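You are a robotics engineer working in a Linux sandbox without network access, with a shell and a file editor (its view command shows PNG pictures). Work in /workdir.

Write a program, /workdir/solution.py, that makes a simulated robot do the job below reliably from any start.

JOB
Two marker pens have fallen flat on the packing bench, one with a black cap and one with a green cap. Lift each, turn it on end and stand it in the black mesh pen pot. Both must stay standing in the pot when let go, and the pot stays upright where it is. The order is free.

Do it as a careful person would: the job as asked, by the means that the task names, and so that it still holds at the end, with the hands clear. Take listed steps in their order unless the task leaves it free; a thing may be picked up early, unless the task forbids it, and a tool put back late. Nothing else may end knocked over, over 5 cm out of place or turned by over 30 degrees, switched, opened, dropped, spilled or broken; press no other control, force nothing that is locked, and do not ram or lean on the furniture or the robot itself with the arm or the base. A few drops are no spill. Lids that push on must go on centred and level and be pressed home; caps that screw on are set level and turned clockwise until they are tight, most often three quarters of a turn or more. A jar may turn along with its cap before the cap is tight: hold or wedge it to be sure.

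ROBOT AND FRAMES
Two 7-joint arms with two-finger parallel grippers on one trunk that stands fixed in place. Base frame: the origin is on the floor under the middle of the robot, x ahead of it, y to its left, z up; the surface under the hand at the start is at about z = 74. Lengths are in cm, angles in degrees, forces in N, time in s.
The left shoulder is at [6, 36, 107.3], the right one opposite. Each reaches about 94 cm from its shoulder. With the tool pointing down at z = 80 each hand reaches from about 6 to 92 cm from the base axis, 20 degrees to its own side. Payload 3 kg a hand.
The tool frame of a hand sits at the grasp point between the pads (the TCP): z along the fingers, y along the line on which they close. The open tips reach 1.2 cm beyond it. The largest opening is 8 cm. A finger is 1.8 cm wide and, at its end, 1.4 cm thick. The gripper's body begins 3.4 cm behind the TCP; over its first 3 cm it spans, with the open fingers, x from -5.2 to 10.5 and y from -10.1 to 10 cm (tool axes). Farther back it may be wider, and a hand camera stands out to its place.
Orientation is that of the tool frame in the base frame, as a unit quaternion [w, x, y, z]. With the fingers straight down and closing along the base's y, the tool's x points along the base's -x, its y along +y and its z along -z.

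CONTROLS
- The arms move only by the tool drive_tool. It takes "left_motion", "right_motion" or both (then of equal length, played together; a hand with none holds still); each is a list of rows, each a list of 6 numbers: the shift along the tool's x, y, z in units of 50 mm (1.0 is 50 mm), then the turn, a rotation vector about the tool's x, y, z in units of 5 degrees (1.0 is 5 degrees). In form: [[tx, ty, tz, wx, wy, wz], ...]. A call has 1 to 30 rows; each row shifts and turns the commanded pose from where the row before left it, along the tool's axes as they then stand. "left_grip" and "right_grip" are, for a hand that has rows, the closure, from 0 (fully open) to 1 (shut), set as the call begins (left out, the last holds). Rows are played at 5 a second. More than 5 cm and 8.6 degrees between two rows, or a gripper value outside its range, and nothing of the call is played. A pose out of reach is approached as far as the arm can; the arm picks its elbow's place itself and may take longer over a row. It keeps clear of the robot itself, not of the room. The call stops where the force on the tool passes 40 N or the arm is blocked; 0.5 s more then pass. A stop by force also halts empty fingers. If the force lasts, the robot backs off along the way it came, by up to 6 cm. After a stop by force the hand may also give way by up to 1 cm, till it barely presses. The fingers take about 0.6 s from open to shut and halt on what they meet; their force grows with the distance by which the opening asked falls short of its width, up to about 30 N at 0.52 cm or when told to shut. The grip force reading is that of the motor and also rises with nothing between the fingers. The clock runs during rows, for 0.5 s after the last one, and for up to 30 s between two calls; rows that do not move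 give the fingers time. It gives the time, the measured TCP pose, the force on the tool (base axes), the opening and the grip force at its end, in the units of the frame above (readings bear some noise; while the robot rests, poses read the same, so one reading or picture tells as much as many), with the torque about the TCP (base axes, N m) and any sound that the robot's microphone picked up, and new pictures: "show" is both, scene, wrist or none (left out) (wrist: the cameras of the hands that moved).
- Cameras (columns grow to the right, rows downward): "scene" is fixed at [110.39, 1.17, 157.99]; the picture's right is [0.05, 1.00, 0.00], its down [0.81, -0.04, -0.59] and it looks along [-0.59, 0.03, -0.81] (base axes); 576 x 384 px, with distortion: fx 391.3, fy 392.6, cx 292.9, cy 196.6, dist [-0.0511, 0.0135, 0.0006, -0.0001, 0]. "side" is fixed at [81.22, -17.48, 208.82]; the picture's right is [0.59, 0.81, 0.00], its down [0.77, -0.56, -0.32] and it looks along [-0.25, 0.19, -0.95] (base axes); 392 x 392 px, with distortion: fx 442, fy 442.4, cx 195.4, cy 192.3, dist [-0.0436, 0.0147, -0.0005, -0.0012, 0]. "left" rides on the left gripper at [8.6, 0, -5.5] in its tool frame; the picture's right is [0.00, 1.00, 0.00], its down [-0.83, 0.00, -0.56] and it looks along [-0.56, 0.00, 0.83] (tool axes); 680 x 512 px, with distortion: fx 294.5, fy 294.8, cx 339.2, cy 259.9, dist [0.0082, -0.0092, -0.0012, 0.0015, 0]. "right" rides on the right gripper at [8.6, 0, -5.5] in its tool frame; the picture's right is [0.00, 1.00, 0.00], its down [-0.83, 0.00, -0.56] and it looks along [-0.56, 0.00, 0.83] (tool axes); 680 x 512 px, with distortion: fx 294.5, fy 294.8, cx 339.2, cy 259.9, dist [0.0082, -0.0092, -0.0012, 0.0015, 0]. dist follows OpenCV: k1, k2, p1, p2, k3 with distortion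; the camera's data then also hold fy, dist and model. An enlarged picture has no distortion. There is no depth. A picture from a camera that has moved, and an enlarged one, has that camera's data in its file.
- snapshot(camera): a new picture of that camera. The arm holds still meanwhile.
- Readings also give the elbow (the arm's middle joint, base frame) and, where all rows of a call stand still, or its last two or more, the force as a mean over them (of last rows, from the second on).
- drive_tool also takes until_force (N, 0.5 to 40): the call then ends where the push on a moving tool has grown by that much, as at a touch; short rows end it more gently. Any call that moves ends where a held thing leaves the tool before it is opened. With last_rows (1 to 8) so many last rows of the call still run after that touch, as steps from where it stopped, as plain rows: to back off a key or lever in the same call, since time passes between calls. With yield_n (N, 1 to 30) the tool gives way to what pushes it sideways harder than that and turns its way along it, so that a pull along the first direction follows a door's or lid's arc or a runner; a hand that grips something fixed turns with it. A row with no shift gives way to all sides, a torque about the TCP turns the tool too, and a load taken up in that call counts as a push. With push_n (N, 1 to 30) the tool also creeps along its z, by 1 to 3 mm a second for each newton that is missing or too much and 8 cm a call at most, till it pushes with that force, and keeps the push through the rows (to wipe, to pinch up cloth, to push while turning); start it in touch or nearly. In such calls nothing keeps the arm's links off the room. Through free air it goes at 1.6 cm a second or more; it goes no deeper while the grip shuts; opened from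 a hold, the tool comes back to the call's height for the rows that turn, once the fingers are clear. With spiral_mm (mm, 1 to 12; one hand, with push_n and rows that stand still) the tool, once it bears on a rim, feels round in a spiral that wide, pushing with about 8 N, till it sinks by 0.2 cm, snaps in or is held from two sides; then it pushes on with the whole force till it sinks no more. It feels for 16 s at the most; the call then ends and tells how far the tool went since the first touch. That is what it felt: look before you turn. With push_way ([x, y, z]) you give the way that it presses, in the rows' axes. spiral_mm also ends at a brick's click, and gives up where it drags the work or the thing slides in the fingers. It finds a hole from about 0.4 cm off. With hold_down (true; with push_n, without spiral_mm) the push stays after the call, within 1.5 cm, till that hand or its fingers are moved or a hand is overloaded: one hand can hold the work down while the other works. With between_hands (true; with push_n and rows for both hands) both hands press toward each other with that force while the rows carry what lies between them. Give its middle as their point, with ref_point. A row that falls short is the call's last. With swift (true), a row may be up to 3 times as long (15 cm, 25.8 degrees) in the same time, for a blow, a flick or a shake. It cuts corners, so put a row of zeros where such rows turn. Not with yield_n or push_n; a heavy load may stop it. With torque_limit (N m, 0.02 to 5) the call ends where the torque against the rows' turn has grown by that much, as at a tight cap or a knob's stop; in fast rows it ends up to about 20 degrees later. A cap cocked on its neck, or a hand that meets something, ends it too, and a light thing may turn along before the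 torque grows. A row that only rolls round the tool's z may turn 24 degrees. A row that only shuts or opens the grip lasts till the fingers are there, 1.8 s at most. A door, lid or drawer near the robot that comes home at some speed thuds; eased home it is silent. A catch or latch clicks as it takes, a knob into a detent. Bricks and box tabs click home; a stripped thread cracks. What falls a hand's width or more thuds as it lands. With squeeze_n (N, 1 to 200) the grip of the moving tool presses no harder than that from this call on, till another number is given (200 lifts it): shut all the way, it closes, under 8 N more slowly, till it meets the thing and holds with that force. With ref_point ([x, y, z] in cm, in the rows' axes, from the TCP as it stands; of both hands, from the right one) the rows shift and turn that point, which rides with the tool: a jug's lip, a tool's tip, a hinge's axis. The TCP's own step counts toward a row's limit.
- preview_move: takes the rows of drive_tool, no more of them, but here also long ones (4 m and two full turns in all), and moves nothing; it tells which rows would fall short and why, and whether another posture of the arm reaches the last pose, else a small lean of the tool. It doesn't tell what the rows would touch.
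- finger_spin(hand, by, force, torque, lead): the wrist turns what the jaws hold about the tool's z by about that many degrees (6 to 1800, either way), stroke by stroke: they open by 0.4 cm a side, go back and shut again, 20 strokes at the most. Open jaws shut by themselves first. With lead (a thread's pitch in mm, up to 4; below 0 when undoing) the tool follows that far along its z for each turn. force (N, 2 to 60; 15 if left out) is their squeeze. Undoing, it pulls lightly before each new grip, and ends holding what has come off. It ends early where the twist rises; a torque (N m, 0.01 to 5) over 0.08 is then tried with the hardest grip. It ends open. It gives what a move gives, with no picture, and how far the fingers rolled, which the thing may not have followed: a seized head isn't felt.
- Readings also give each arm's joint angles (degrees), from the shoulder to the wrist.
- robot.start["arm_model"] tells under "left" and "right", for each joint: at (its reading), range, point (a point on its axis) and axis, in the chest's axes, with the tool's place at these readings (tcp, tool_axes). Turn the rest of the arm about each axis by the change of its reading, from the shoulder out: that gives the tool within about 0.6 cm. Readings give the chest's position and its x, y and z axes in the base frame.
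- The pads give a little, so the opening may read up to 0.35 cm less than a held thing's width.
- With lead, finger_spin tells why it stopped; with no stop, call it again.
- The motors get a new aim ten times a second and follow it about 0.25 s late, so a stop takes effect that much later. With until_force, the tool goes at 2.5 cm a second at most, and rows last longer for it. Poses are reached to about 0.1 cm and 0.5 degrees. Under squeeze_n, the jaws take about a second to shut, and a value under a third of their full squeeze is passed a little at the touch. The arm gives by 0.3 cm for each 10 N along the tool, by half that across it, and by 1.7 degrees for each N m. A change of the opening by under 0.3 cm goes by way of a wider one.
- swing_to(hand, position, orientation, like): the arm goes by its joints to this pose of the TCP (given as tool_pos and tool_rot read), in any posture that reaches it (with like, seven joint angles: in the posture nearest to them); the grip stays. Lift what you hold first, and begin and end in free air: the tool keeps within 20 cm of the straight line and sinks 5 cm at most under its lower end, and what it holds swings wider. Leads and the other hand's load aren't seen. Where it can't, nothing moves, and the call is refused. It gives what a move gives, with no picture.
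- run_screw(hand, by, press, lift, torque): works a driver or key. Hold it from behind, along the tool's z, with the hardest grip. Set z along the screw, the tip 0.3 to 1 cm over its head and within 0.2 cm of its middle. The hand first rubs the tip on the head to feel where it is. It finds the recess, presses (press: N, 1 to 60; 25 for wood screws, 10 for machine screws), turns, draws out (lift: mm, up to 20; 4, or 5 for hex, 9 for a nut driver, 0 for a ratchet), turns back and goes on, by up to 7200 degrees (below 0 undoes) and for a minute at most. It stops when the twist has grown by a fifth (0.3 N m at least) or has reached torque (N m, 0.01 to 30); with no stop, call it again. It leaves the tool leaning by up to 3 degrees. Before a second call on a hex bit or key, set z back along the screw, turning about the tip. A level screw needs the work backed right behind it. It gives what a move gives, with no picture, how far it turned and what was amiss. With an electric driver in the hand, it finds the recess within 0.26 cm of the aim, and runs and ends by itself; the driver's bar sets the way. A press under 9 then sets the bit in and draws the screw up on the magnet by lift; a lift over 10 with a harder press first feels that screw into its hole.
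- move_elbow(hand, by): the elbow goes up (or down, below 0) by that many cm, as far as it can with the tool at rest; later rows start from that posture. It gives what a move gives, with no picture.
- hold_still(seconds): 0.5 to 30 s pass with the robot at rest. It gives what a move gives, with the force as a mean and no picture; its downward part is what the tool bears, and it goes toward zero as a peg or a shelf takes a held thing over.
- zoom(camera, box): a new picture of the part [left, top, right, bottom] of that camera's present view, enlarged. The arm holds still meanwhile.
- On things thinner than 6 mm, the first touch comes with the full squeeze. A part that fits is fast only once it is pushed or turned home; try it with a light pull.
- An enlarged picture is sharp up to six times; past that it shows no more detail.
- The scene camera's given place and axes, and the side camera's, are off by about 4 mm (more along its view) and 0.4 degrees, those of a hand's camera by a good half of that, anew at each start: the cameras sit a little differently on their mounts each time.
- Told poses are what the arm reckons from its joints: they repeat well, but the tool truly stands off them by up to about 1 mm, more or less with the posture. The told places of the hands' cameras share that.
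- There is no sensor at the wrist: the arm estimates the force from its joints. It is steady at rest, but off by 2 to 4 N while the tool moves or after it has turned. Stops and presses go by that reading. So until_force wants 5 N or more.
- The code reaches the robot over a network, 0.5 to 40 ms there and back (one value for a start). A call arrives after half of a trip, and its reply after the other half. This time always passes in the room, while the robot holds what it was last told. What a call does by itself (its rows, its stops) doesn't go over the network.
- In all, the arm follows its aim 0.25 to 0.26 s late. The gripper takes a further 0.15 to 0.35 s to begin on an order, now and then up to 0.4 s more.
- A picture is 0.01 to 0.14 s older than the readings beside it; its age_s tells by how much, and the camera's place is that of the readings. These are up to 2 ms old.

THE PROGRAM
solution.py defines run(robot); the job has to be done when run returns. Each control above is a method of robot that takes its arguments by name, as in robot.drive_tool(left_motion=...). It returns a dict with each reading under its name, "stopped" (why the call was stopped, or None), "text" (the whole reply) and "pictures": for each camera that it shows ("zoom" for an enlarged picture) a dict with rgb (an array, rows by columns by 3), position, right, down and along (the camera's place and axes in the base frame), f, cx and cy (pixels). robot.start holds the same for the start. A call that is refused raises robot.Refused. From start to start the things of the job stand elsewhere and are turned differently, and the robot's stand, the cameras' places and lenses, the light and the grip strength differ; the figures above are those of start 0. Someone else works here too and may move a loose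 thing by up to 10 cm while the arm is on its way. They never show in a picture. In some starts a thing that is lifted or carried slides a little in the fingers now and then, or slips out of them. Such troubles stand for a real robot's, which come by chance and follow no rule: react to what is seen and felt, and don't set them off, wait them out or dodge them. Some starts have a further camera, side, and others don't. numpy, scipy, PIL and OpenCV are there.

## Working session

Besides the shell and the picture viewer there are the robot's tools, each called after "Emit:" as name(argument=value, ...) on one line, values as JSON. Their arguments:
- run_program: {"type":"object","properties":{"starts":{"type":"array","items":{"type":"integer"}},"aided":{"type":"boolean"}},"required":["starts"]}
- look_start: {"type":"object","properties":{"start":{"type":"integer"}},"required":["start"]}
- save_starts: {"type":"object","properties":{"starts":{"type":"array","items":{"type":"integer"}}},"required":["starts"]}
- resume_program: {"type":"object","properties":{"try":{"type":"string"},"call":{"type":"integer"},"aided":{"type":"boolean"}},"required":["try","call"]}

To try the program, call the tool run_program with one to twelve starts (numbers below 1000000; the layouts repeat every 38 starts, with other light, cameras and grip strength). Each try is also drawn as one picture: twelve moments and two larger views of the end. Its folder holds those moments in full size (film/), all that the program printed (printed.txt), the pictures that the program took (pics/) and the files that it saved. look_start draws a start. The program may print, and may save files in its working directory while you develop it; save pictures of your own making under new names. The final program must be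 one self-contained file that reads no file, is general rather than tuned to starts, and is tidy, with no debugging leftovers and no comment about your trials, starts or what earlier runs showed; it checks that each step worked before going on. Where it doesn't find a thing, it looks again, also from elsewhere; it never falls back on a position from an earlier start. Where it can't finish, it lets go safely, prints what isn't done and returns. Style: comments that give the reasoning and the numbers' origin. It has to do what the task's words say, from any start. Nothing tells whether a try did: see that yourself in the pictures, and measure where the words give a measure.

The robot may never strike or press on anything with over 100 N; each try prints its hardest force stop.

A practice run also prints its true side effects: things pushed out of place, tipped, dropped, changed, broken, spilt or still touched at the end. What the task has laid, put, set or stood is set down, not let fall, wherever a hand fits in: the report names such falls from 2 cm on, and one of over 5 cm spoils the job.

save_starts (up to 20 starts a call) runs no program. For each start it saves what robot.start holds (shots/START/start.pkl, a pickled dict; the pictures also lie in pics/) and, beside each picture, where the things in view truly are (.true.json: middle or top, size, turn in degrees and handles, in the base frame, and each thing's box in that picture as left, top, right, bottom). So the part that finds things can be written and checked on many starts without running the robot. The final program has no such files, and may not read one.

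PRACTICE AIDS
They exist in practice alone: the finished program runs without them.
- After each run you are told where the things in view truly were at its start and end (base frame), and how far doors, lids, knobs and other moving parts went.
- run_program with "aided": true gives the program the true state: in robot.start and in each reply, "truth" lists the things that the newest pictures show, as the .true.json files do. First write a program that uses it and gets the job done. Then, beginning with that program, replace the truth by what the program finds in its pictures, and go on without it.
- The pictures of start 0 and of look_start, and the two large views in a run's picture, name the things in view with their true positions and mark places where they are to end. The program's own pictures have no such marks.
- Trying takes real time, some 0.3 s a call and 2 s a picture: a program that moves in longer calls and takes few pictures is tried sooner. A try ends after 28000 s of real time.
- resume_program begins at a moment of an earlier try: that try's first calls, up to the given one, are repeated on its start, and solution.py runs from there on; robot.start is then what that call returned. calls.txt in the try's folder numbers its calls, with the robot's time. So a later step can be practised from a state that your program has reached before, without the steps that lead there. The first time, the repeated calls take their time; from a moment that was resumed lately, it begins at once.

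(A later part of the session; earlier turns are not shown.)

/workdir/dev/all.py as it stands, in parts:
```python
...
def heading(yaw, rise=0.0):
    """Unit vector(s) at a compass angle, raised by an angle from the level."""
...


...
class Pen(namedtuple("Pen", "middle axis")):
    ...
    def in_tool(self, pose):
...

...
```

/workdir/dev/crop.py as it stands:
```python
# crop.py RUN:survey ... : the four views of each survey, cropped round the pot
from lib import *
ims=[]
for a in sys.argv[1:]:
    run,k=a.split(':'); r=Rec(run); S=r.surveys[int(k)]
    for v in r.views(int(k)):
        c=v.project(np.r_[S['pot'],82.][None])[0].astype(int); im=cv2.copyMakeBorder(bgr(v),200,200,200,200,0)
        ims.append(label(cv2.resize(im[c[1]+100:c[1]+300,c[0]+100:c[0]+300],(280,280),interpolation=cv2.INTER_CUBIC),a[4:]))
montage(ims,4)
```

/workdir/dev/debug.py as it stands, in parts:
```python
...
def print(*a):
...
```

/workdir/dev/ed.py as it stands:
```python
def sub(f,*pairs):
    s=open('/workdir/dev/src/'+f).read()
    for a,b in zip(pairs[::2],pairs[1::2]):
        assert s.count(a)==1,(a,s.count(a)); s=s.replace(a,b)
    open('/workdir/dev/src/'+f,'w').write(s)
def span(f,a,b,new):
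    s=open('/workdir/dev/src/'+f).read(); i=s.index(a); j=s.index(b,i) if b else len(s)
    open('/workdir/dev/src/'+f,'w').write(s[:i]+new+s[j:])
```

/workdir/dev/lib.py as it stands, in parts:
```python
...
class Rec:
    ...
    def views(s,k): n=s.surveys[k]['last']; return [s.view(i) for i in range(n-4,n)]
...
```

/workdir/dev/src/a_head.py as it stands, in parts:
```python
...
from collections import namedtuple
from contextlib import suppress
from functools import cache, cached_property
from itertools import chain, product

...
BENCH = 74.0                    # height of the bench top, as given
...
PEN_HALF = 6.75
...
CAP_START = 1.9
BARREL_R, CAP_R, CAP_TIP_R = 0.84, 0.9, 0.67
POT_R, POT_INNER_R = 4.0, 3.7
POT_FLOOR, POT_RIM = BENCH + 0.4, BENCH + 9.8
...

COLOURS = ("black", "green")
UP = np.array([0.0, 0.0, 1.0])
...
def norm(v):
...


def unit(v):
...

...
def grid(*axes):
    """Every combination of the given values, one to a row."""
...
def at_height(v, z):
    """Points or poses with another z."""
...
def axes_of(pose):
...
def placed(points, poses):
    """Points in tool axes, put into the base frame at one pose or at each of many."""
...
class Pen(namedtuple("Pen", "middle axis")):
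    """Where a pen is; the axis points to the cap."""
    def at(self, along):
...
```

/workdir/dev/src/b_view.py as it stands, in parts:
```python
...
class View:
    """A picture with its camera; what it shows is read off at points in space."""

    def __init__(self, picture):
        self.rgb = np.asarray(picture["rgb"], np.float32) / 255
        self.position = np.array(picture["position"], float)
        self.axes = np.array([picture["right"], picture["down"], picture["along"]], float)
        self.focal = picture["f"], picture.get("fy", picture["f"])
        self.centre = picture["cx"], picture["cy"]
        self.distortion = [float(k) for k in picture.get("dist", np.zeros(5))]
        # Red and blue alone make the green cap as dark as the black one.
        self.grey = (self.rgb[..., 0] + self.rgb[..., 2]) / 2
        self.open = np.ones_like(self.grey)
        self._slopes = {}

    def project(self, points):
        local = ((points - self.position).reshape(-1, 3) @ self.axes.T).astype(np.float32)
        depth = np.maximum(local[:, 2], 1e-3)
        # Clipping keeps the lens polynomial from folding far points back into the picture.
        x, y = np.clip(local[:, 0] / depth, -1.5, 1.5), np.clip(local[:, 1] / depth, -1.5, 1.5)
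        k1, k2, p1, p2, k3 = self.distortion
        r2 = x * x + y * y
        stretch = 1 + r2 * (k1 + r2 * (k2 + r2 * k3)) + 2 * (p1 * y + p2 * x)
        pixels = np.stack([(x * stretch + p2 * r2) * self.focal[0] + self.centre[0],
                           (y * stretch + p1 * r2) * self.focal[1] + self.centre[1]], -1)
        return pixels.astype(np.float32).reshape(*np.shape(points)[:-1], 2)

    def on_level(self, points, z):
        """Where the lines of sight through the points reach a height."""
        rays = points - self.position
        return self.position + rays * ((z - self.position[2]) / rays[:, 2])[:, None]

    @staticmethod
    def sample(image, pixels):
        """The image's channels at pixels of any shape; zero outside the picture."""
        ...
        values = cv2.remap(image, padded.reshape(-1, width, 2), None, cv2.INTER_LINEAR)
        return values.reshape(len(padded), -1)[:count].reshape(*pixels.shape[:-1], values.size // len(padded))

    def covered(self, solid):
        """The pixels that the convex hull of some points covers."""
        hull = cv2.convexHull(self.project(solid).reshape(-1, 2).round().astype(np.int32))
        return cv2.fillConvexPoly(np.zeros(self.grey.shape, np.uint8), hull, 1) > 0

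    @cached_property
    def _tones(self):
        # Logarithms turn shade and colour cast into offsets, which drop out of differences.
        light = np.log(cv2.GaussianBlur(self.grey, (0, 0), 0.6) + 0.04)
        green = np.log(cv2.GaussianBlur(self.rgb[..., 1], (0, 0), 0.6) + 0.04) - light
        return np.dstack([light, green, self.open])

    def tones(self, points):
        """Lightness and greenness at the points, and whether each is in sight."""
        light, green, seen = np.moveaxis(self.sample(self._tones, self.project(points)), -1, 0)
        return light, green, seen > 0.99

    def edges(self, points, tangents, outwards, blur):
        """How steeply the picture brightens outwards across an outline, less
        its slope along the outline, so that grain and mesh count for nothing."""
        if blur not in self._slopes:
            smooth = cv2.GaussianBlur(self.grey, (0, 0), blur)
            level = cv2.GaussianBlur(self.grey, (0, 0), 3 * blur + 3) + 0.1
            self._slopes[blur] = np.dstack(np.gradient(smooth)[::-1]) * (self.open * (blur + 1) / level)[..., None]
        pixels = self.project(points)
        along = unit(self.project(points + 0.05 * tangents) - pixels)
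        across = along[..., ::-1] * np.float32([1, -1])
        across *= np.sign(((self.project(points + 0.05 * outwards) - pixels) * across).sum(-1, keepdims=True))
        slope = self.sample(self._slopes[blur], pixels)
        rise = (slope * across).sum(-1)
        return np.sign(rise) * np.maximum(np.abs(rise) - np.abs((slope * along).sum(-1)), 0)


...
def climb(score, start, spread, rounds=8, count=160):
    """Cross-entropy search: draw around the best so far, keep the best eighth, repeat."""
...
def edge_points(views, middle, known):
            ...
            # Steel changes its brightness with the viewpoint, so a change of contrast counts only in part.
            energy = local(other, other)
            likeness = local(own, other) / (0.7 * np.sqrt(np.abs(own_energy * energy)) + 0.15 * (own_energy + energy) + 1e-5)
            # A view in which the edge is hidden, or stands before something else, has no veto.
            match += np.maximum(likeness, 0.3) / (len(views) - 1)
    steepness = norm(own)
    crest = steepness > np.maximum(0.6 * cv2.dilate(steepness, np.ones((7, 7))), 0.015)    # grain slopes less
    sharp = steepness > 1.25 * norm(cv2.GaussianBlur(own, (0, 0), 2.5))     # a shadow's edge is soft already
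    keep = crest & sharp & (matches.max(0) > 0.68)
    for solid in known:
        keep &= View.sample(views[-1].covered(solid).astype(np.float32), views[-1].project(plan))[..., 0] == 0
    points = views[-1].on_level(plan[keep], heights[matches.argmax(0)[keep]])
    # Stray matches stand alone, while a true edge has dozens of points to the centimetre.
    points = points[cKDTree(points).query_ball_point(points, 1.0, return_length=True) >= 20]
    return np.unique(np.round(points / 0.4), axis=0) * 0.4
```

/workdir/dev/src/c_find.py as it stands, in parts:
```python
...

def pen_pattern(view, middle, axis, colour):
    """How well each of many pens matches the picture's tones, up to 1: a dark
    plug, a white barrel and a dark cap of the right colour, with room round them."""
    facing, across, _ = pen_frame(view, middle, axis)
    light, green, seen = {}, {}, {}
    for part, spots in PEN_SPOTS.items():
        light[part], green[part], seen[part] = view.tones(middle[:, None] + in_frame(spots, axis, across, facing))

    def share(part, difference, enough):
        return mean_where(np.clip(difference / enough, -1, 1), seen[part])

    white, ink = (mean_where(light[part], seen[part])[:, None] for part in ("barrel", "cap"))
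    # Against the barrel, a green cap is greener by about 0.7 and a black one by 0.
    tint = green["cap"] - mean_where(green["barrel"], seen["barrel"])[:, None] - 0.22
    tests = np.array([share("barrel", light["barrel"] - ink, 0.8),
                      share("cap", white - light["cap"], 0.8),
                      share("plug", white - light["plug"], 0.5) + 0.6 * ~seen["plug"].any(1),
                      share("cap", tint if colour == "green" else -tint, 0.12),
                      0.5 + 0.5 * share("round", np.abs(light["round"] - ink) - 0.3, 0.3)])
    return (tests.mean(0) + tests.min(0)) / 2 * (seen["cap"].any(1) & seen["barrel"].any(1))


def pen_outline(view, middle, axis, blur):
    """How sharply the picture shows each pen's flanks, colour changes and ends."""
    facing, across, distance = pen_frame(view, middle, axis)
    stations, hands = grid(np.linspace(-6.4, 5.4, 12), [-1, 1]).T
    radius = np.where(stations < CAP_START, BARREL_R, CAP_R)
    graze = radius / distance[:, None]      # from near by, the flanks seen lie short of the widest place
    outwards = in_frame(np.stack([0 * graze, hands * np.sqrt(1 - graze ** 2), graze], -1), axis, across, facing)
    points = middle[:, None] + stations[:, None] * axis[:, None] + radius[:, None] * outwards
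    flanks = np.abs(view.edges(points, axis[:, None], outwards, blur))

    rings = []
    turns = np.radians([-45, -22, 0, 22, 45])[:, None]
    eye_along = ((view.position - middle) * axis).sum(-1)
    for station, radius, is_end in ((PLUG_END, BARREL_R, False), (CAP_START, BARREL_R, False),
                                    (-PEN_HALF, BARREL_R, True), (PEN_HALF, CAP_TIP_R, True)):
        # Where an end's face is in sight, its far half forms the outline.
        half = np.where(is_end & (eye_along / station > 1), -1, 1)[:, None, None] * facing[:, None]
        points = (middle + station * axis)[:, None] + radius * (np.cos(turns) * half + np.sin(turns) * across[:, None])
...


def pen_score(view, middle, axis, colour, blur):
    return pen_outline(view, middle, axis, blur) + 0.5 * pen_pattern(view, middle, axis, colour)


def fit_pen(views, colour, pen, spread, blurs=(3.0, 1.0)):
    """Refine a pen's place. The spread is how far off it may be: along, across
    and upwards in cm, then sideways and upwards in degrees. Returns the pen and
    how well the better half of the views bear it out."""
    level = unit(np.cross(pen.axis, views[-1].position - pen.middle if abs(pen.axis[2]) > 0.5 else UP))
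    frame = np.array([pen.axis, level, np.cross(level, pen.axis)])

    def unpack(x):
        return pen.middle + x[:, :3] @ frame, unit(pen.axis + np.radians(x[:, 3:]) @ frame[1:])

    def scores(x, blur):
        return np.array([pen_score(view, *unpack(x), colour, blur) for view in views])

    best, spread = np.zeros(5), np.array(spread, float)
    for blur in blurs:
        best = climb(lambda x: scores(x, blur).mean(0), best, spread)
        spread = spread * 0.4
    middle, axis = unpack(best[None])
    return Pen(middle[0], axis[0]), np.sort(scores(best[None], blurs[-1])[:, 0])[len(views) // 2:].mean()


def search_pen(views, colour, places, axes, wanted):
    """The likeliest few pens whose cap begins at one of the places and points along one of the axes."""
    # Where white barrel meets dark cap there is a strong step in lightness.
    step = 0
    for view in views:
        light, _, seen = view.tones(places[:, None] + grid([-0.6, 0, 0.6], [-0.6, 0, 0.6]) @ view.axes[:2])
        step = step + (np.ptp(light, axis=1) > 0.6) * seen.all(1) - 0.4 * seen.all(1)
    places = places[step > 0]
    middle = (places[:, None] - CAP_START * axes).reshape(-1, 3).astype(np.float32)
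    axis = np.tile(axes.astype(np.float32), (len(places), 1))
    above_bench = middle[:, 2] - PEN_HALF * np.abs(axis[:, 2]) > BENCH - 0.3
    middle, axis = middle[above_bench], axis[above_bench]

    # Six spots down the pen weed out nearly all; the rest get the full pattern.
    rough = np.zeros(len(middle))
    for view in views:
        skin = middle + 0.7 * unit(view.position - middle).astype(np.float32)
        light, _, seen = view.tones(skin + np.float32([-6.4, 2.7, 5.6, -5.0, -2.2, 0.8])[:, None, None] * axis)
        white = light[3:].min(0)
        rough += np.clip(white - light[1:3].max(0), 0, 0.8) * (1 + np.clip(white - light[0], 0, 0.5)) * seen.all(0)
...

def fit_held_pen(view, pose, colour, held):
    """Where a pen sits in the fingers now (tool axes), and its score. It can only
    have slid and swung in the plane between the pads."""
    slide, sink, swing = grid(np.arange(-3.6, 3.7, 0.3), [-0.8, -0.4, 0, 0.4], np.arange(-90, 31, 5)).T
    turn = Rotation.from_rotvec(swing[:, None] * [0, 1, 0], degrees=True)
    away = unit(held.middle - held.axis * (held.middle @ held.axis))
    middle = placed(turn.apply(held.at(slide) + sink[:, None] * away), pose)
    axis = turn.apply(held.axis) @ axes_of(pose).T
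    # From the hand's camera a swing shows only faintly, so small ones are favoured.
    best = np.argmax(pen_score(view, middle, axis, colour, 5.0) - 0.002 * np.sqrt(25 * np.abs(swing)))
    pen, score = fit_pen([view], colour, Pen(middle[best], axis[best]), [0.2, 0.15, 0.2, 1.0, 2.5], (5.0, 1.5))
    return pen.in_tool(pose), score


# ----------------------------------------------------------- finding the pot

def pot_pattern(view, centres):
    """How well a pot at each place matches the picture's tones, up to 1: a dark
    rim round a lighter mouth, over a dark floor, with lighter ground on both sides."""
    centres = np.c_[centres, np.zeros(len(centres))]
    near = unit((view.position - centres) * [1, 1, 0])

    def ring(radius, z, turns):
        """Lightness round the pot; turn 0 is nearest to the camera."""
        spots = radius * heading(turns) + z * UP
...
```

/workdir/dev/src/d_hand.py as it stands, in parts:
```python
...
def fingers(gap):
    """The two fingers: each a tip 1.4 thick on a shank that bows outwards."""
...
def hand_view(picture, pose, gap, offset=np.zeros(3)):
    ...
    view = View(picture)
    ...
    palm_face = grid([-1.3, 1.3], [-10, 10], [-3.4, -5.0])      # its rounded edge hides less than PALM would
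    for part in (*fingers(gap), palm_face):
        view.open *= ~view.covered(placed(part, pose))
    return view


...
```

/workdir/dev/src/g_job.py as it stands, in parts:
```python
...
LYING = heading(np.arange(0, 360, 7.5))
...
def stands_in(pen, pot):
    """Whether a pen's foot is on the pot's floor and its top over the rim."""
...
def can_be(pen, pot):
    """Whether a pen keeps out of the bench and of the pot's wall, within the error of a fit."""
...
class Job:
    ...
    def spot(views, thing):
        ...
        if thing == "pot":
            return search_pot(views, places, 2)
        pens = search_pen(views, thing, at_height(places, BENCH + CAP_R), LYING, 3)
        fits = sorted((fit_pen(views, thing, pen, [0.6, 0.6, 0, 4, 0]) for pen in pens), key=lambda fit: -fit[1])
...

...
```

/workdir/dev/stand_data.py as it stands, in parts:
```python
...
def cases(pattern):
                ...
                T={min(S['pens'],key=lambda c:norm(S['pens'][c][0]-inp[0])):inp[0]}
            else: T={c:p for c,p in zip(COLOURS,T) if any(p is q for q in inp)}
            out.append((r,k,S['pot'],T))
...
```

View /workdir/dev/m1.png

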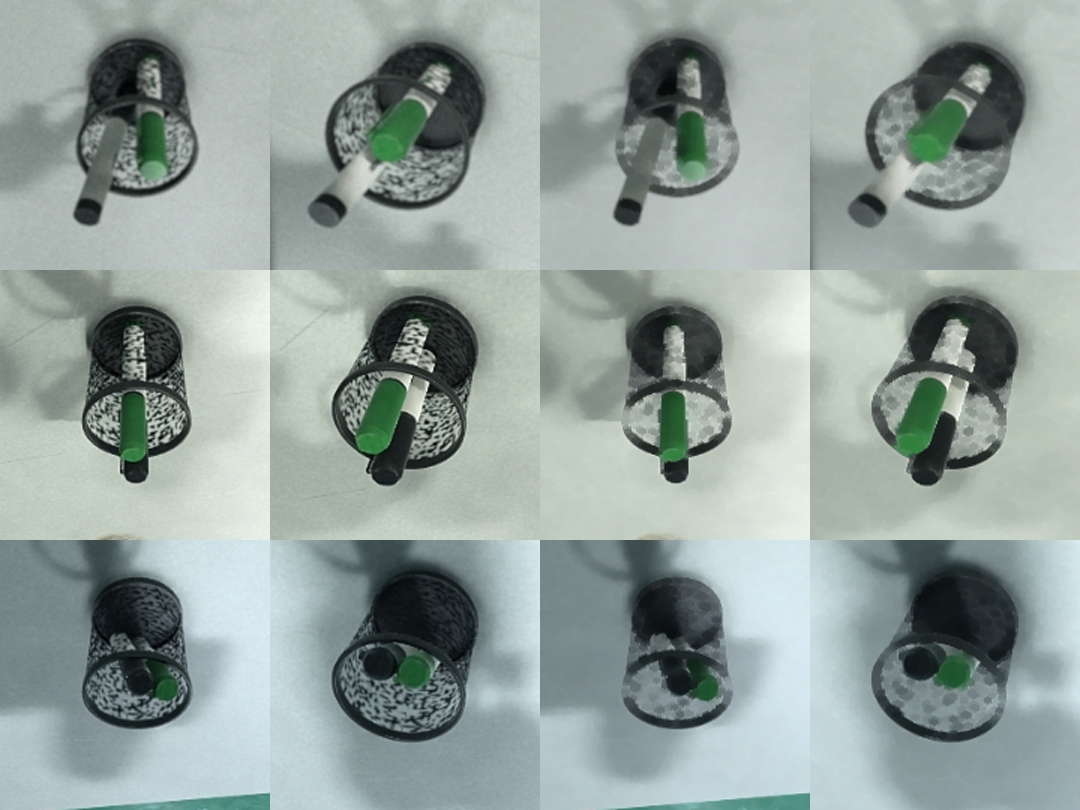

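```bash
cd /workdir/dev && python - <<'E'
from ed import *
sub('a_head.py','from contextlib import suppress\n','from contextlib import suppress\nfrom copy import copy\n','COLOURS = ("black", "green")','COLOURS = ("green", "black")')
span('b_view.py','    def __init__(self, picture):','    def project(','''    def __init__(self, picture):
        self.position = np.array(picture["position"], float)
        self.axes = np.array([picture["right"], picture["down"], picture["along"]], float)
        self.focal = picture["f"], picture.get("fy", picture["f"])
        self.centre = picture["cx"], picture["cy"]
        self.distortion = [float(k) for k in picture.get("dist", np.zeros(5))]
        self.rgb = np.asarray(picture["rgb"], np.float32) / 255
        self.open = np.ones(self.rgb.shape[:2], np.float32)     # 0 where something known hides the rest
        self._maps = {}

    def altered(self, **parts):
        view = copy(self)
        vars(view).update(parts, _maps={})
        return view

    def without(self, *solids):
        """This view with all that the solids cover left out."""
        return self.altered(open=self.open * ~np.any([self.covered(solid) for solid in solids], 0))

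    def through_mesh(self):
        """This view without thin dark lines: the pot's wires are some 2 pixels wide, a pen's plug 7."""
        return self.altered(rgb=cv2.morphologyEx(self.rgb, cv2.MORPH_CLOSE,
                                                 cv2.getStructuringElement(cv2.MORPH_ELLIPSE, (5, 5))))

    def grey(self, blur):
        """Red and blue alone, which make the green cap as dark as the black one."""
        return cv2.GaussianBlur((self.rgb[..., 0] + self.rgb[..., 2]) / 2, (0, 0), blur)

''')
span('b_view.py','    @cached_property','    def edges(','''    def tones(self, points):
        """Lightness and greenness at the points, and whether each is in sight."""
        if "tones" not in self._maps:
            # Logarithms turn shade and colour cast into offsets, which drop out of differences.
            light = np.log(self.grey(0.6) + 0.04)
            green = np.log(cv2.GaussianBlur(self.rgb[..., 1], (0, 0), 0.6) + 0.04) - light
            self._maps["tones"] = np.dstack([light, green, self.open])
        light, green, seen = np.moveaxis(self.sample(self._maps["tones"], self.project(points)), -1, 0)
        return light, green, seen > 0.99

''')
sub('b_view.py','np.zeros(self.grey.shape, np.uint8)','np.zeros(self.open.shape, np.uint8)',
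'''        if blur not in self._slopes:
            smooth = cv2.GaussianBlur(self.grey, (0, 0), blur)
            level = cv2.GaussianBlur(self.grey, (0, 0), 3 * blur + 3) + 0.1
            self._slopes[blur] = np.dstack(np.gradient(smooth)[::-1]) * (self.open * (blur + 1) / level)[..., None]
''','''        if blur not in self._maps:
            gain = self.open * (blur + 1) / (self.grey(3 * blur + 3) + 0.1)
            self._maps[blur] = np.dstack(np.gradient(self.grey(blur))[::-1]) * gain[..., None]
''','self.sample(self._slopes[blur], pixels)','self.sample(self._maps[blur], pixels)',
'''    keep = crest & sharp & (matches.max(0) > 0.68)
    for solid in known:
        keep &= View.sample(views[-1].covered(solid).astype(np.float32), views[-1].project(plan))[..., 0] == 0
''','''    keep = crest & sharp & (matches.max(0) > 0.68) & views[-1].without(*known).tones(plan)[2]
''')
sub('a_head.py','from functools import cache, cached_property','from functools import cache')
sub('d_hand.py','''    for part in (*fingers(gap), palm_face):
        view.open *= ~view.covered(placed(part, pose))
    return view
''','''    return view.without(*(placed(part, pose) for part in (*fingers(gap), palm_face)))
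''')
span('c_find.py','def fit_pen(','def fit_held_pen(','''def fit_pen(views, colour, pen, spread, blurs=(3.0, 1.0)):
    """Refine a pen's place; also returns its score. The spread is how far off it
    may be: along, across and upwards in cm, then sideways and upwards in degrees."""
    level = unit(np.cross(pen.axis, views[-1].position - pen.middle if abs(pen.axis[2]) > 0.5 else UP))
    frame = np.array([pen.axis, level, np.cross(level, pen.axis)])

    def unpack(x):
        return pen.middle + x[:, :3] @ frame, unit(pen.axis + np.radians(x[:, 3:]) @ frame[1:])

    def score(x, blur):
        # The views that show the pen best count most; in others it may be hidden or end on.
        scores = np.sort([pen_score(view, *unpack(x), colour, blur) for view in views], 0)
        return np.average(scores, axis=0, weights=np.arange(1, len(views) + 1) ** 2)

    best, spread = np.zeros(5), np.array(spread, float)
    for blur in blurs:
        best = climb(lambda x: score(x, blur), best, spread)
        spread = spread * 0.4
    middle, axis = unpack(best[None])
    return Pen(middle[0], axis[0]), score(best[None], blurs[-1])[0]


def pens_at(views, places, axes):
    """The middles and axes of the pens worth a closer look, of all whose cap
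    begins at one of the places and points along one of the axes."""
    # Where white barrel meets dark cap there is a strong step in lightness.
    step = 0
    for view in views:
        light, _, seen = view.tones(places[:, None] + grid([-0.6, 0, 0.6], [-0.6, 0, 0.6]) @ view.axes[:2])
        step = step + (np.ptp(light, axis=1) > 0.6) * seen.all(1) - 0.4 * seen.all(1)
    places = places[step > 0]
    # Three dark and three white spots down the pen weed out nearly all the rest.
    stations = np.array([-6.4, 2.7, 5.6, -5.0, -2.2, 0.8]) - CAP_START
    rough = np.zeros((len(axes), len(places)), np.float32)
    for view in views:
        skin = places + 0.7 * unit(view.position - places)
        for total, axis in zip(rough, axes):
            light, _, seen = view.tones(skin + stations[:, None, None] * axis)
            white = light[3:].min(0)
            total += np.clip(white - light[1:3].max(0), 0, 0.8) * (1 + np.clip(white - light[0], 0, 0.5)) * seen.all(0)
    rough *= places[:, 2] - CAP_START * axes[:, 2:] - PEN_HALF * np.abs(axes[:, 2:]) > BENCH - 0.3
    axis, place = np.unravel_index(np.argsort(-rough, None)[:20000], rough.shape)
    return places[place] - CAP_START * axes[axis], axes[axis]


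def pens_in_pot(pot):
    """The middles and axes of all the ways in which a pen can stand in the pot."""
    spots = grid(np.arange(-3, 3.1, 0.5), np.arange(-3, 3.1, 0.5), [0])
    spots = spots[norm(spots) < POT_INNER_R - 0.5] + np.r_[pot, 0]
    foot, at_rim = np.repeat(spots + POT_FLOOR * UP, len(spots), 0), np.tile(spots + POT_RIM * UP, (len(spots), 1))
    upwards = unit(at_rim - foot)
    middle = foot + PEN_HALF * upwards + CAP_R * norm(upwards[:, :2])[:, None] * UP     # it leans on its foot's edge
    return np.r_[middle, middle], np.r_[upwards, -upwards]


def search_pen(views, colour, middle, axis, wanted):
    """The likeliest few of many pens, each unlike the others."""
    score = sum(np.maximum(pen_pattern(view, middle, axis, colour), 0) ** 3 for view in views)
    found = []
    while len(found) < wanted and np.any(score > 0.1):
        found.append(Pen(middle[score.argmax()], axis[score.argmax()]))
        score[norm(middle - found[-1].middle) + PEN_HALF * norm(axis - found[-1].axis) < 3] = 0
    return found


''')
sub('g_job.py','pens = search_pen(views, thing, at_height(places, BENCH + CAP_R), LYING, 3)','pens = search_pen(views, thing, *pens_at(views, at_height(places, BENCH + CAP_R), LYING), 3)')
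E
sed -i 's/zip(COLOURS,/zip(("black","green"),/' lib.py stand_data.py
cat > t_stand.py <<'E'
from stand_data import *
C=cases(sys.argv[1]); ims=[]; tr=[]; fa=[]
for r,k,pot,T in C:
    V=[v.through_mesh() for v in r.views(k)]; o=[]; t0=time.time(); bad=False; P=[]
    for col in COLOURS:
        F=[fit_pen(V,col,p,[0.3,0.3,0.3,2,2]) for p in search_pen(V,col,*pens_in_pot(pot),3)]
        F=[f for f in F if can_be(f[0],pot) and stands_in(f[0],pot)]
        if not F: o.append(f"{col} none {'MISS' if col in T else ''}"); bad|=col in T; continue
        pen,s=max(F,key=lambda f:f[1])
        e=norm(pen.middle-T[col]) if col in T else -1
        (tr if col in T else fa).append(round(float(s),2))
        o.append(f"{col} {s:.2f} "+(f"err {e:.1f}" if col in T else 'false')); bad|=(e>0.6 or s<0.7) if col in T else s>0.55
        if s>0.6: V=[v.without(pen.skin(0.05)) for v in V]
    if bad: print(r.d[14:],k,*o,f"{time.time()-t0:.1f}s",sep=' | ')
print(sorted(tr)); print(sorted(fa))
E
python t_stand.py '00[78]*'
```

```text
007_start0 | 4 | green 0.73 err 0.3 | black 0.66 err 0.8 | 3.4s
007_start167 | 5 | green 0.75 err 0.3 | black 0.63 err 1.0 | 2.1s
007_start2 | 0 | green none  | black 0.60 false | 1.3s
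008_start12 | 0 | green none  | black 0.58 false | 1.4s
008_start13 | 4 | green 0.75 err 0.2 | black 0.67 err 1.5 | 1.8s
008_start18 | 0 | green none  | black 0.55 false | 1.6s
008_start18 | 8 | green 0.75 err 0.9 | black 0.70 err 1.2 | 2.1s
008_start19 | 7 | green 0.73 err 0.3 | black 0.60 err 0.9 | 2.9s
008_start6 | 4 | green 0.91 err 0.3 | black 0.65 err 0.2 | 2.1s
008_start6 | 5 | green 0.90 err 0.5 | black 0.64 err 1.9 | 2.0s
008_start7 | 17 | green none  | black 0.54 err 1.5 | 1.1s
008_start7 | 23 | green 0.42 err 0.9 | black 0.59 err 1.0 | 1.5s
[0.42, 0.54, 0.59, 0.6, 0.63, 0.64, 0.65, 0.66, 0.67, 0.7, 0.71, 0.71, 0.73, 0.73, 0.75, 0.75, 0.75, 0.8, 0.81, 0.85, 0.85, 0.85, 0.87, 0.87, 0.88, 0.89, 0.9, 0.9, 0.9, 0.9, 0.91, 0.91, 0.91, 0.93, 0.95, 0.96, 0.96, 0.96, 0.96, 0.96, 0.96, 0.97, 0.98, 1.0, 1.03, 1.04]
[0.49, 0.51, 0.52, 0.53, 0.54, 0.54, 0.54, 0.54, 0.54, 0.55, 0.55, 0.58, 0.6]
```

```bash
cd /workdir/dev && python crop.py 007_start0:4 007_start167:5 008_start13:4 008_start19:7
```

```text
(no output)
```

View /workdir/dev/m1.png

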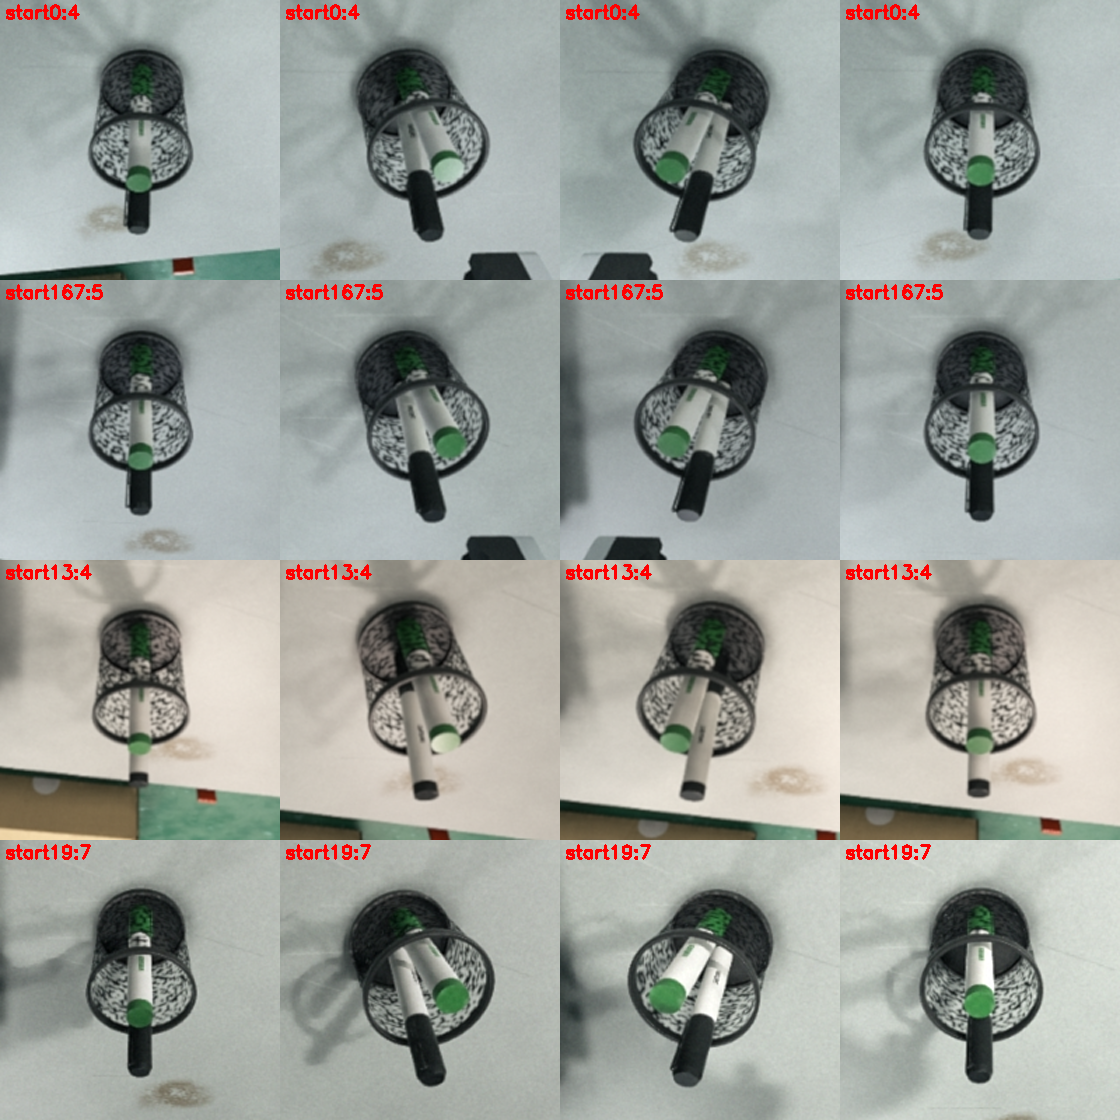

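```bash
cd /workdir/dev && cat > t_top.py <<'E'
from stand_data import *
def pen_top(view, tops, colour):
    ring = heading(np.arange(0, 360, 30))[:, :2] @ view.axes[:2]
    light, green, seen = view.tones(tops[:, None] + 0.45 * ring[::2])
    light_round, green_round, _ = view.tones(tops[:, None] + 1.25 * ring)
    tint = green - np.median(green_round, axis=1, keepdims=True)
    if colour == "green":
        return np.clip(tint / 0.3, 0, 1).mean(1) * seen.all(1)
    dark = np.clip((np.median(light_round, axis=1, keepdims=True) - light) / 0.6, 0, 1) * (tint < 0.2)
    return dark.mean(1) * seen.all(1)
if __name__=='__main__':
  C=cases(sys.argv[1]); ims=[]; tr=[]; fa=[]
  for r,k,pot,T in C:
    V=[v.through_mesh() for v in r.views(k)]; o=[]; t0=time.time(); bad=False; P=[]
    t=np.arange(-5.5,5.6,0.25); tops=grid(t,t,np.arange(86.2,88.6,0.3))+np.r_[pot,0]
    for col in COLOURS:
        S=np.array([pen_top(v,tops,col) for v in V]); s=S.mean(0); i=s.argmax(); s=s[i]
        (tr if col in T else fa).append(round(float(s),2))
        e=norm(tops[i]-T[col])-6.4 if col in T else 0
        o.append(f"{col} {s:.2f} {S[:,i]} {tops[i]-np.r_[pot,0]} "+(f"err {e:.1f}" if col in T else 'false')); bad|=(abs(e)>0.6 or s<0.8) if col in T else s>0.6
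    if bad: print(r.d[14:],k,*o,f"{time.time()-t0:.1f}s",sep=' | ')
  print(sorted(tr)); print(sorted(fa))
E
python t_top.py '00[78]*'
```

```text
007_start0 | 0 | green 0.07 [0.28 0.01 0.   0.  ] [ 5.5 -2.5 88.3] false | black 0.62 [0.47 0.64 0.59 0.78] [ 1.   -0.25 86.2 ] false | 0.2s
007_start0 | 2 | green 0.14 [0.13 0.12 0.16 0.14] [ 3.   -0.75 87.1 ] false | black 1.00 [1. 1. 1. 1.] [ 2.75 -0.75 86.8 ] err -0.6 | 0.1s
007_start0 | 4 | green 0.90 [0.98 0.63 1.   1.  ] [-2.    0.25 87.4 ] err -0.1 | black 1.00 [1. 1. 1. 1.] [ 2.75 -0.75 86.5 ] err -0.9 | 0.1s
007_start167 | 0 | green 0.05 [0.06 0.03 0.06 0.05] [ 0.   0.  87.4] false | black 0.62 [0.53 0.61 0.63 0.73] [ 1.25  0.   86.2 ] false | 0.1s
007_start167 | 5 | green 1.00 [0.99 1.   1.   1.  ] [-2.25 -0.5  88.  ] err 0.5 | black 1.00 [1. 1. 1. 1.] [ 2.75  0.5  86.8 ] err -0.7 | 0.1s
007_start2 | 0 | green 0.21 [0.01 0.   0.34 0.5 ] [ 5.5  -1.75 87.7 ] false | black 0.64 [0.61 0.69 0.59 0.68] [ 0.   0.  86.2] false | 0.1s
008_start12 | 0 | green 0.20 [0.09 0.   0.38 0.34] [ 5.5   0.25 88.3 ] false | black 0.66 [0.59 0.59 0.72 0.76] [ 0.25 -0.75 86.2 ] false | 0.1s
008_start13 | 0 | green 0.26 [0.02 0.   0.53 0.5 ] [ 5.5 -5.5 88.3] false | black 0.64 [0.67 0.71 0.58 0.6 ] [ 0.25  0.25 86.2 ] false | 0.1s
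008_start16 | 0 | green 0.07 [0.09 0.11 0.02 0.08] [ 1.75  1.   86.2 ] false | black 0.62 [0.53 0.67 0.5  0.76] [ 1.75  0.   86.2 ] false | 0.1s
008_start16 | 11 | green 0.29 [0.07 0.07 1.   0.02] [-4.   -3.75 86.2 ] false | black 0.94 [1.   0.9  1.   0.86] [ 1.   0.  86.2] err -1.3 | 0.1s
008_start16 | 12 | green 0.29 [0.06 0.07 1.   0.02] [-4.25 -3.75 86.5 ] false | black 0.92 [1.   0.81 1.   0.87] [ 1.   0.  86.2] err -1.3 | 0.1s
008_start16 | 13 | green 0.29 [0.05 0.09 0.99 0.01] [-4.25 -4.75 87.1 ] false | black 0.93 [1.   0.75 0.96 1.  ] [ 0.75  0.   86.2 ] err -1.3 | 0.1s
008_start18 | 2 | green 0.11 [0.11 0.11 0.11 0.1 ] [ 2.5  -2.25 86.2 ] false | black 0.93 [0.96 0.8  0.98 0.96] [ 2.75 -2.25 86.5 ] err -0.9 | 0.2s
008_start6 | 0 | green 0.26 [0.03 0.01 1.   0.01] [-3.5  -4.75 86.8 ] false | black 0.67 [0.56 0.67 0.76 0.69] [ 0.75 -0.25 86.2 ] false | 0.1s
008_start6 | 5 | green 0.99 [1.   0.98 1.   0.99] [-2.    0.75 86.2 ] err -1.3 | black 1.00 [1. 1. 1. 1.] [ 0.   -0.25 87.7 ] err 0.2 | 0.1s
008_start7 | 3 | green 0.11 [0.09 0.11 0.14 0.11] [ 0.75  0.   86.5 ] false | black 1.00 [1. 1. 1. 1.] [ 0.5  0.  88.3] err 0.8 | 0.1s
[0.8, 0.87, 0.9, 0.91, 0.92, 0.93, 0.93, 0.94, 0.94, 0.96, 0.97, 0.98, 0.98, 0.98, 0.99, 0.99, 1.0, 1.0, 1.0, 1.0, 1.0, 1.0, 1.0, 1.0, 1.0, 1.0, 1.0, 1.0, 1.0, 1.0, 1.0, 1.0, 1.0, 1.0, 1.0, 1.0, 1.0, 1.0, 1.0, 1.0, 1.0, 1.0, 1.0, 1.0, 1.0, 1.0]
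[0.03, 0.03, 0.04, 0.04, 0.04, 0.05, 0.06, 0.07, 0.07, 0.07, 0.08, 0.11, 0.11, 0.12, 0.13, 0.14, 0.16, 0.18, 0.2, 0.21, 0.21, 0.26, 0.26, 0.26, 0.27, 0.29, 0.29, 0.29, 0.29, 0.29, 0.3, 0.42, 0.43, 0.45, 0.53, 0.53, 0.56, 0.56, 0.57, 0.62, 0.62, 0.62, 0.64, 0.64, 0.66, 0.67]
```

```bash
cd /workdir/dev && cat > t_held3.py <<'E'
from lib import *
import re
def held_cases(pattern):
    out=[]
    for d in sorted(glob.glob('/workdir/runs/'+pattern)):
        if not os.path.exists(d+'/rec.pkl'): continue
        r=Rec(os.path.basename(d)); L=open(d+'/log.txt').read().split('\n'); col=None
        for l in L:
            m=re.search(r'> move_pen (\w+)',l)
            if m: col=m[1]
            m=re.search(r' look (\d+)',l)
            if m and r.looks[int(m[1])]['by']=='stand_up':
                i=int(m[1]); a,b=r.looks[i-1],r.looks[i]
                def near(k): return min([t for t in k['truth'] if t['name']=='marker pen'],key=lambda t:norm(np.array(t['centre'])-k['pose'][:3]))
                t0,t1=near(a),near(b)
                out.append((r,i,col,Pen(np.array(t0['centre']),heading(t0['yaw'])).in_tool(a['pose']),Pen(np.array(t1['centre']),UP).in_tool(b['pose']).middle))
    return out
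if __name__=='__main__':
  E=[]
  for r,i,col,held,true in held_cases(sys.argv[1]):
    p,s=fit_held_pen(r.view(i),r.looks[i]['pose'],col,held)
    down=held.axis*np.sign(held.axis@held.middle); away=unit(held.middle-held.axis*(held.middle@held.axis))
    f=lambda v:np.array([v@down,v@away,v[1]])
    sink=(p.middle-p.axis*(p.middle@p.axis))@away-held.middle@away
    E.append(f(p.middle-true))
    if len(sys.argv)<3: print(r.d[14:],i,col,'true move',f(true-held.middle),'err',E[-1],f"sink {sink:.2f} swing {np.degrees(np.arcsin(p.axis@away*np.sign(held.axis@held.middle))):.1f} s{s:.2f}")
  print(np.mean(E,0),np.std(E,0),np.abs(E).max(0))
E
python t_held3.py '00[78]*'
```

```text
007_start0 11 black true move [ 0.   -0.1   0.11] err [-0.02 -0.15  0.13] sink -0.36 swing 1.4 s1.05
007_start0 23 green true move [-0.1   0.05  0.14] err [-0.05 -0.05 -0.21] sink 0.08 swing -1.1 s0.95
007_start167 16 black true move [ 0.03 -0.04  0.23] err [ 0.05 -0.23  0.14] sink -0.38 swing 1.4 s1.01
007_start167 28 green true move [ 0.04 -0.01  0.02] err [-0.09 -0.17 -0.13] sink -0.10 swing -1.1 s0.93
007_start2 39 black true move [-0.01  0.08 -0.05] err [-0.04 -0.29  0.16] sink -0.33 swing 1.5 s1.03
007_start2 72 green true move [-0.06  0.09  0.05] err [ 0.03 -0.35  0.11] sink -0.36 swing 1.2 s0.98
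007_start7 55 black true move [ 0.17 -0.13  0.07] err [-0.04 -0.13  0.16] sink -0.37 swing 1.4 s1.01
008_start12 11 black true move [-0.02 -0.01  0.12] err [ 0.02 -0.13  0.15] sink -0.28 swing 1.8 s1.06
008_start12 23 green true move [ 0.08 -0.1  -0.04] err [-0.18 -0.12 -0.23] sink -0.09 swing -1.4 s0.95
008_start13 11 black true move [-0.03 -0.03  0.06] err [-0.09 -0.05 -0.16] sink 0.01 swing -1.2 s1.01
008_start13 23 green true move [ 0.03  0.01 -0.05] err [-0.17 -0.12 -0.19] sink -0.05 swing -0.9 s0.96
008_start16 21 black true move [ 0.09 -0.06 -0.01] err [-0.1   0.19 -0.02] sink 0.22 swing -1.3 s0.99
008_start16 83 green true move [ 0.06  0.14 -0.14] err [0.04 0.63 0.03] sink 0.93 swing -2.1 s0.97
008_start18 11 black true move [ 0.02 -0.07  0.1 ] err [-0.15 -0.13 -0.24] sink -0.15 swing -0.8 s1.04
008_start18 37 green true move [-0.   -0.   -0.04] err [-0.12 -0.2   0.06] sink -0.11 swing -1.0 s1.00
008_start19 22 black true move [0.09 1.32 0.1 ] err [-0.03 -0.19  0.1 ] sink 0.08 swing 12.5 s0.96
008_start19 41 green true move [0.14 0.26 0.06] err [-0.14 -0.11 -0.17] sink 0.08 swing 1.0 s0.94
008_start3 25 black true move [0.15 0.02 0.03] err [-0.23 -0.02 -0.17] sink -0.08 swing 1.0 s1.03
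008_start3 37 green true move [ 0.05 -0.02  0.06] err [-0.3  -0.05  0.15] sink 0.20 swing -3.9 s1.02
008_start4 26 black true move [-0.01 -0.06  0.08] err [-0.16 -0.04 -0.08] sink -0.03 swing -1.1 s1.00
008_start4 38 green true move [ 0.01 -0.07 -0.05] err [-0.04 -0.05  0.21] sink -0.23 swing 1.5 s0.99
008_start6 11 black true move [-0.01 -0.01  0.  ] err [0.07 0.11 0.16] sink 0.18 swing -1.0 s1.04
008_start6 23 green true move [ 0.06 -0.09  0.04] err [-0.03  0.22  0.1 ] sink 0.24 swing -1.5 s0.99
008_start7 18 black true move [0.07 0.01 0.01] err [-0.13 -0.14  0.1 ] sink -0.20 swing 0.9 s0.98
008_start7 103 green true move [ 0.06  0.46 -0.26] err [-0.22 -0.18 -0.08] sink -0.05 swing 3.7 s0.98
008_start7 143 green true move [-0.04  0.    0.08] err [-0.05 -0.26  0.03] sink -0.39 swing 1.7 s0.96
[-0.08 -0.08  0.  ] [0.09 0.19 0.15] [0.3  0.63 0.24]
```

```bash
cd /workdir/dev && python - <<'E'
from ed import *
span('c_find.py','def fit_held_pen(','# ----------------------------------------------------------- finding the pot','''def fit_held_pen(view, pose, colour, held):
    """Where a pen sits in the fingers now (tool axes), and its score. It may have
    slid and swung between the pads; other shifts are mere errors of the grip."""
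    away = unit(held.middle - held.axis * (held.middle @ held.axis))

    def unpack(x):
        turn = Rotation.from_rotvec(x[:, 1:2] * [0, 1, 0], degrees=True)
        return turn.apply(held.at(x[:, 0]) + x[:, 2:] @ [away, [0, 1, 0]]), turn.apply(held.axis)

    def score(x, blur):
        middle, axis = unpack(x)
        seen = pen_score(view, placed(middle, pose), axis @ axes_of(pose).T, partial(pen_pattern, colour), blur)
        # One picture tells little of depth, so small swings and errors are favoured.
        return seen - 0.01 * np.sqrt(np.hypot(x[:, 1], 2)) - 0.2 * norm(x[:, 2:]) ** 2

    trials = grid(np.arange(-3.6, 3.7, 0.3), np.arange(-90, 31, 3), [0], [0])
    best = trials[score(trials, 5.0).argmax()]
    for blur, spread in ((5.0, 0.2), (1.5, 0.08)):
        best = climb(lambda x: score(x, blur), best, spread * np.array([1, 12, 1, 1]))
    middle, axis = unpack(best[None])
    return Pen(middle[0], axis[0]), score(best[None], 1.5)[0]


''')
sub('a_head.py','from functools import cache','from functools import cache, partial')
sub('c_find.py','def pen_pattern(view, middle, axis, colour):','def pen_pattern(colour, view, middle, axis):',
'''def pen_score(view, middle, axis, colour, blur):
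    return pen_outline(view, middle, axis, blur) + 0.5 * pen_pattern(view, middle, axis, colour)
''','''def pen_score(view, middle, axis, pattern, blur):
    """About 1 for a pen in plain sight; a chance likeness scores up to 0.7."""
    return pen_outline(view, middle, axis, blur) + 0.5 * pattern(view, middle, axis)
''',
'def fit_pen(views, colour, pen,','def fit_pen(views, pattern, pen,','pen_score(view, *unpack(x), colour, blur)','pen_score(view, *unpack(x), pattern, blur)',
'def search_pen(views, colour, middle, axis, wanted):','def search_pen(views, pattern, middle, axis, wanted):','np.maximum(pen_pattern(view, middle, axis, colour), 0)','np.maximum(pattern(view, middle, axis), 0)',
'def pen_outline(','''def standing_pattern(colour, view, middle, axis):
    """The same for pens in the pot. Much of them may be hidden, but never the
    upper end, which must show as a patch of ink among lighter things."""
    tops = (middle + (PEN_HALF - 0.4) * axis * np.sign(axis[:, 2:]))[:, None]
    ring = heading(np.arange(0, 360, 30))[:, :2] @ view.axes[:2]
    light, green, seen = view.tones(tops + 0.45 * ring[::2])
    light_round, green_round = np.median(view.tones(tops + 1.25 * ring)[:2], axis=2, keepdims=True)
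    tint = green - green_round
    ink = tint / 0.3 if colour == "green" else (light_round - light) / 0.6 * (tint < 0.2)
    return 0.6 * (np.clip(ink, 0, 1) * seen).mean(1) ** 2 + 0.4 * np.maximum(pen_pattern(colour, view, middle, axis), 0)


def pen_outline(''')
E
python t_held3.py '00[78]*' | cut -c5- | awk 'NR%3==1 || /\] \[/ || /start19 22/'
sed -i 's/F=\[fit_pen(V,col,p,\[0.3,0.3,0.3,2,2\]) for p in search_pen(V,col,/pat=partial(standing_pattern,col); F=[fit_pen(V,pat,p,[0.2,0.3,0.3,2,2]) for p in search_pen(V,pat,/' t_stand.py; python t_stand.py '00[78]*'
```

```text
start0 11 black true move [ 0.   -0.1   0.11] err [-0.03 -0.12  0.09] sink -0.28 swing 0.8 s0.98
start167 28 green true move [ 0.04 -0.01  0.02] err [-0.12 -0.16 -0.13] sink -0.08 swing -1.2 s0.90
start7 55 black true move [ 0.17 -0.13  0.07] err [-0.03 -0.06  0.06] sink -0.25 swing 0.8 s0.88
start13 11 black true move [-0.03 -0.03  0.06] err [-0.09 -0.05 -0.16] sink -0.00 swing -1.0 s0.98
start16 83 green true move [ 0.06  0.14 -0.14] err [-0.02  0.03 -0.02] sink -0.10 swing 3.5 s0.94
start19 22 black true move [0.09 1.32 0.1 ] err [-0.02 -0.19  0.1 ] sink 0.04 swing 12.9 s0.90
start3 37 green true move [ 0.05 -0.02  0.06] err [-0.03 -0.11  0.1 ] sink -0.16 swing 0.3 s1.00
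start6 11 black true move [-0.01 -0.01  0.  ] err [ 0.02 -0.13  0.14] sink -0.21 swing 1.0 s1.00
start7 103 green true move [ 0.06  0.46 -0.26] err [-0.25 -0.21 -0.11] sink 0.00 swing 2.9 s0.74
08 -0.1  -0.02] [0.08 0.11 0.13] [0.25 0.29 0.21]
008_start13 | 4 | green 0.77 err 0.2 | black 0.71 err 1.4 | 2.1s
008_start6 | 4 | green 0.96 err 0.4 | black 0.65 err 1.6 | 2.3s
008_start6 | 5 | green 0.95 err 0.5 | black 0.65 err 1.3 | 2.3s
008_start7 | 23 | green 0.63 err 0.5 | black 0.64 err 0.2 | 2.2s
[0.63, 0.64, 0.65, 0.65, 0.71, 0.74, 0.75, 0.76, 0.77, 0.77, 0.77, 0.8, 0.82, 0.82, 0.82, 0.83, 0.83, 0.85, 0.85, 0.85, 0.87, 0.87, 0.88, 0.88, 0.9, 0.9, 0.91, 0.91, 0.91, 0.91, 0.94, 0.95, 0.95, 0.95, 0.96, 0.96, 0.96, 0.97, 0.97, 0.98, 0.99, 0.99, 0.99, 1.02, 1.04, 1.06]
[0.3, 0.32, 0.32, 0.34, 0.35, 0.35, 0.35, 0.36, 0.36, 0.37, 0.4, 0.41, 0.43, 0.45]
```

```bash
cd /workdir/dev && sed -i 's/^    p,s=fit_held_pen(r.view(i)/    held=Pen(held.middle*[1,0,1],unit(held.axis*[1,0,1])); p,s=fit_held_pen(r.view(i)/' t_held3.py && python t_held3.py '00[78]*' | cut -c5- | sed 's/true move.*err/err/' | awk '{printf "%s %s %s | ", $(NF-3),$(NF-1),$NF} END{print $0}'
```

```text
-0.24 0.8 s0.98 | 0.06 -0.9 s0.85 | -0.21 0.8 s0.94 | -0.07 -1.4 s0.87 | -0.20 0.8 s0.86 | -0.18 0.0 s0.88 | -0.29 1.1 s0.91 | -0.16 1.2 s1.01 | -0.04 -1.4 s0.88 | 0.02 -1.2 s0.97 | 0.01 -0.9 s0.89 | 0.08 -0.3 s0.97 | -0.08 3.4 s0.91 | -0.13 -0.8 s0.97 | -0.07 -1.3 s0.95 | 0.09 12.9 s0.91 | 0.09 1.0 s0.91 | -0.03 0.8 s1.01 | -0.13 0.3 s1.00 | -0.03 -1.0 s0.98 | -0.14 0.9 s0.93 | 0.18 -0.9 s1.01 | 0.14 -0.9 s0.90 | -0.21 1.1 s0.95 | 0.00 3.8 s0.96 | -0.32 1.3 s0.91 | 0.12] 0.28 0.23] | 08 -0.08 -0.01] [0.08 0.11 0.12] [0.23 0.28 0.23]
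```

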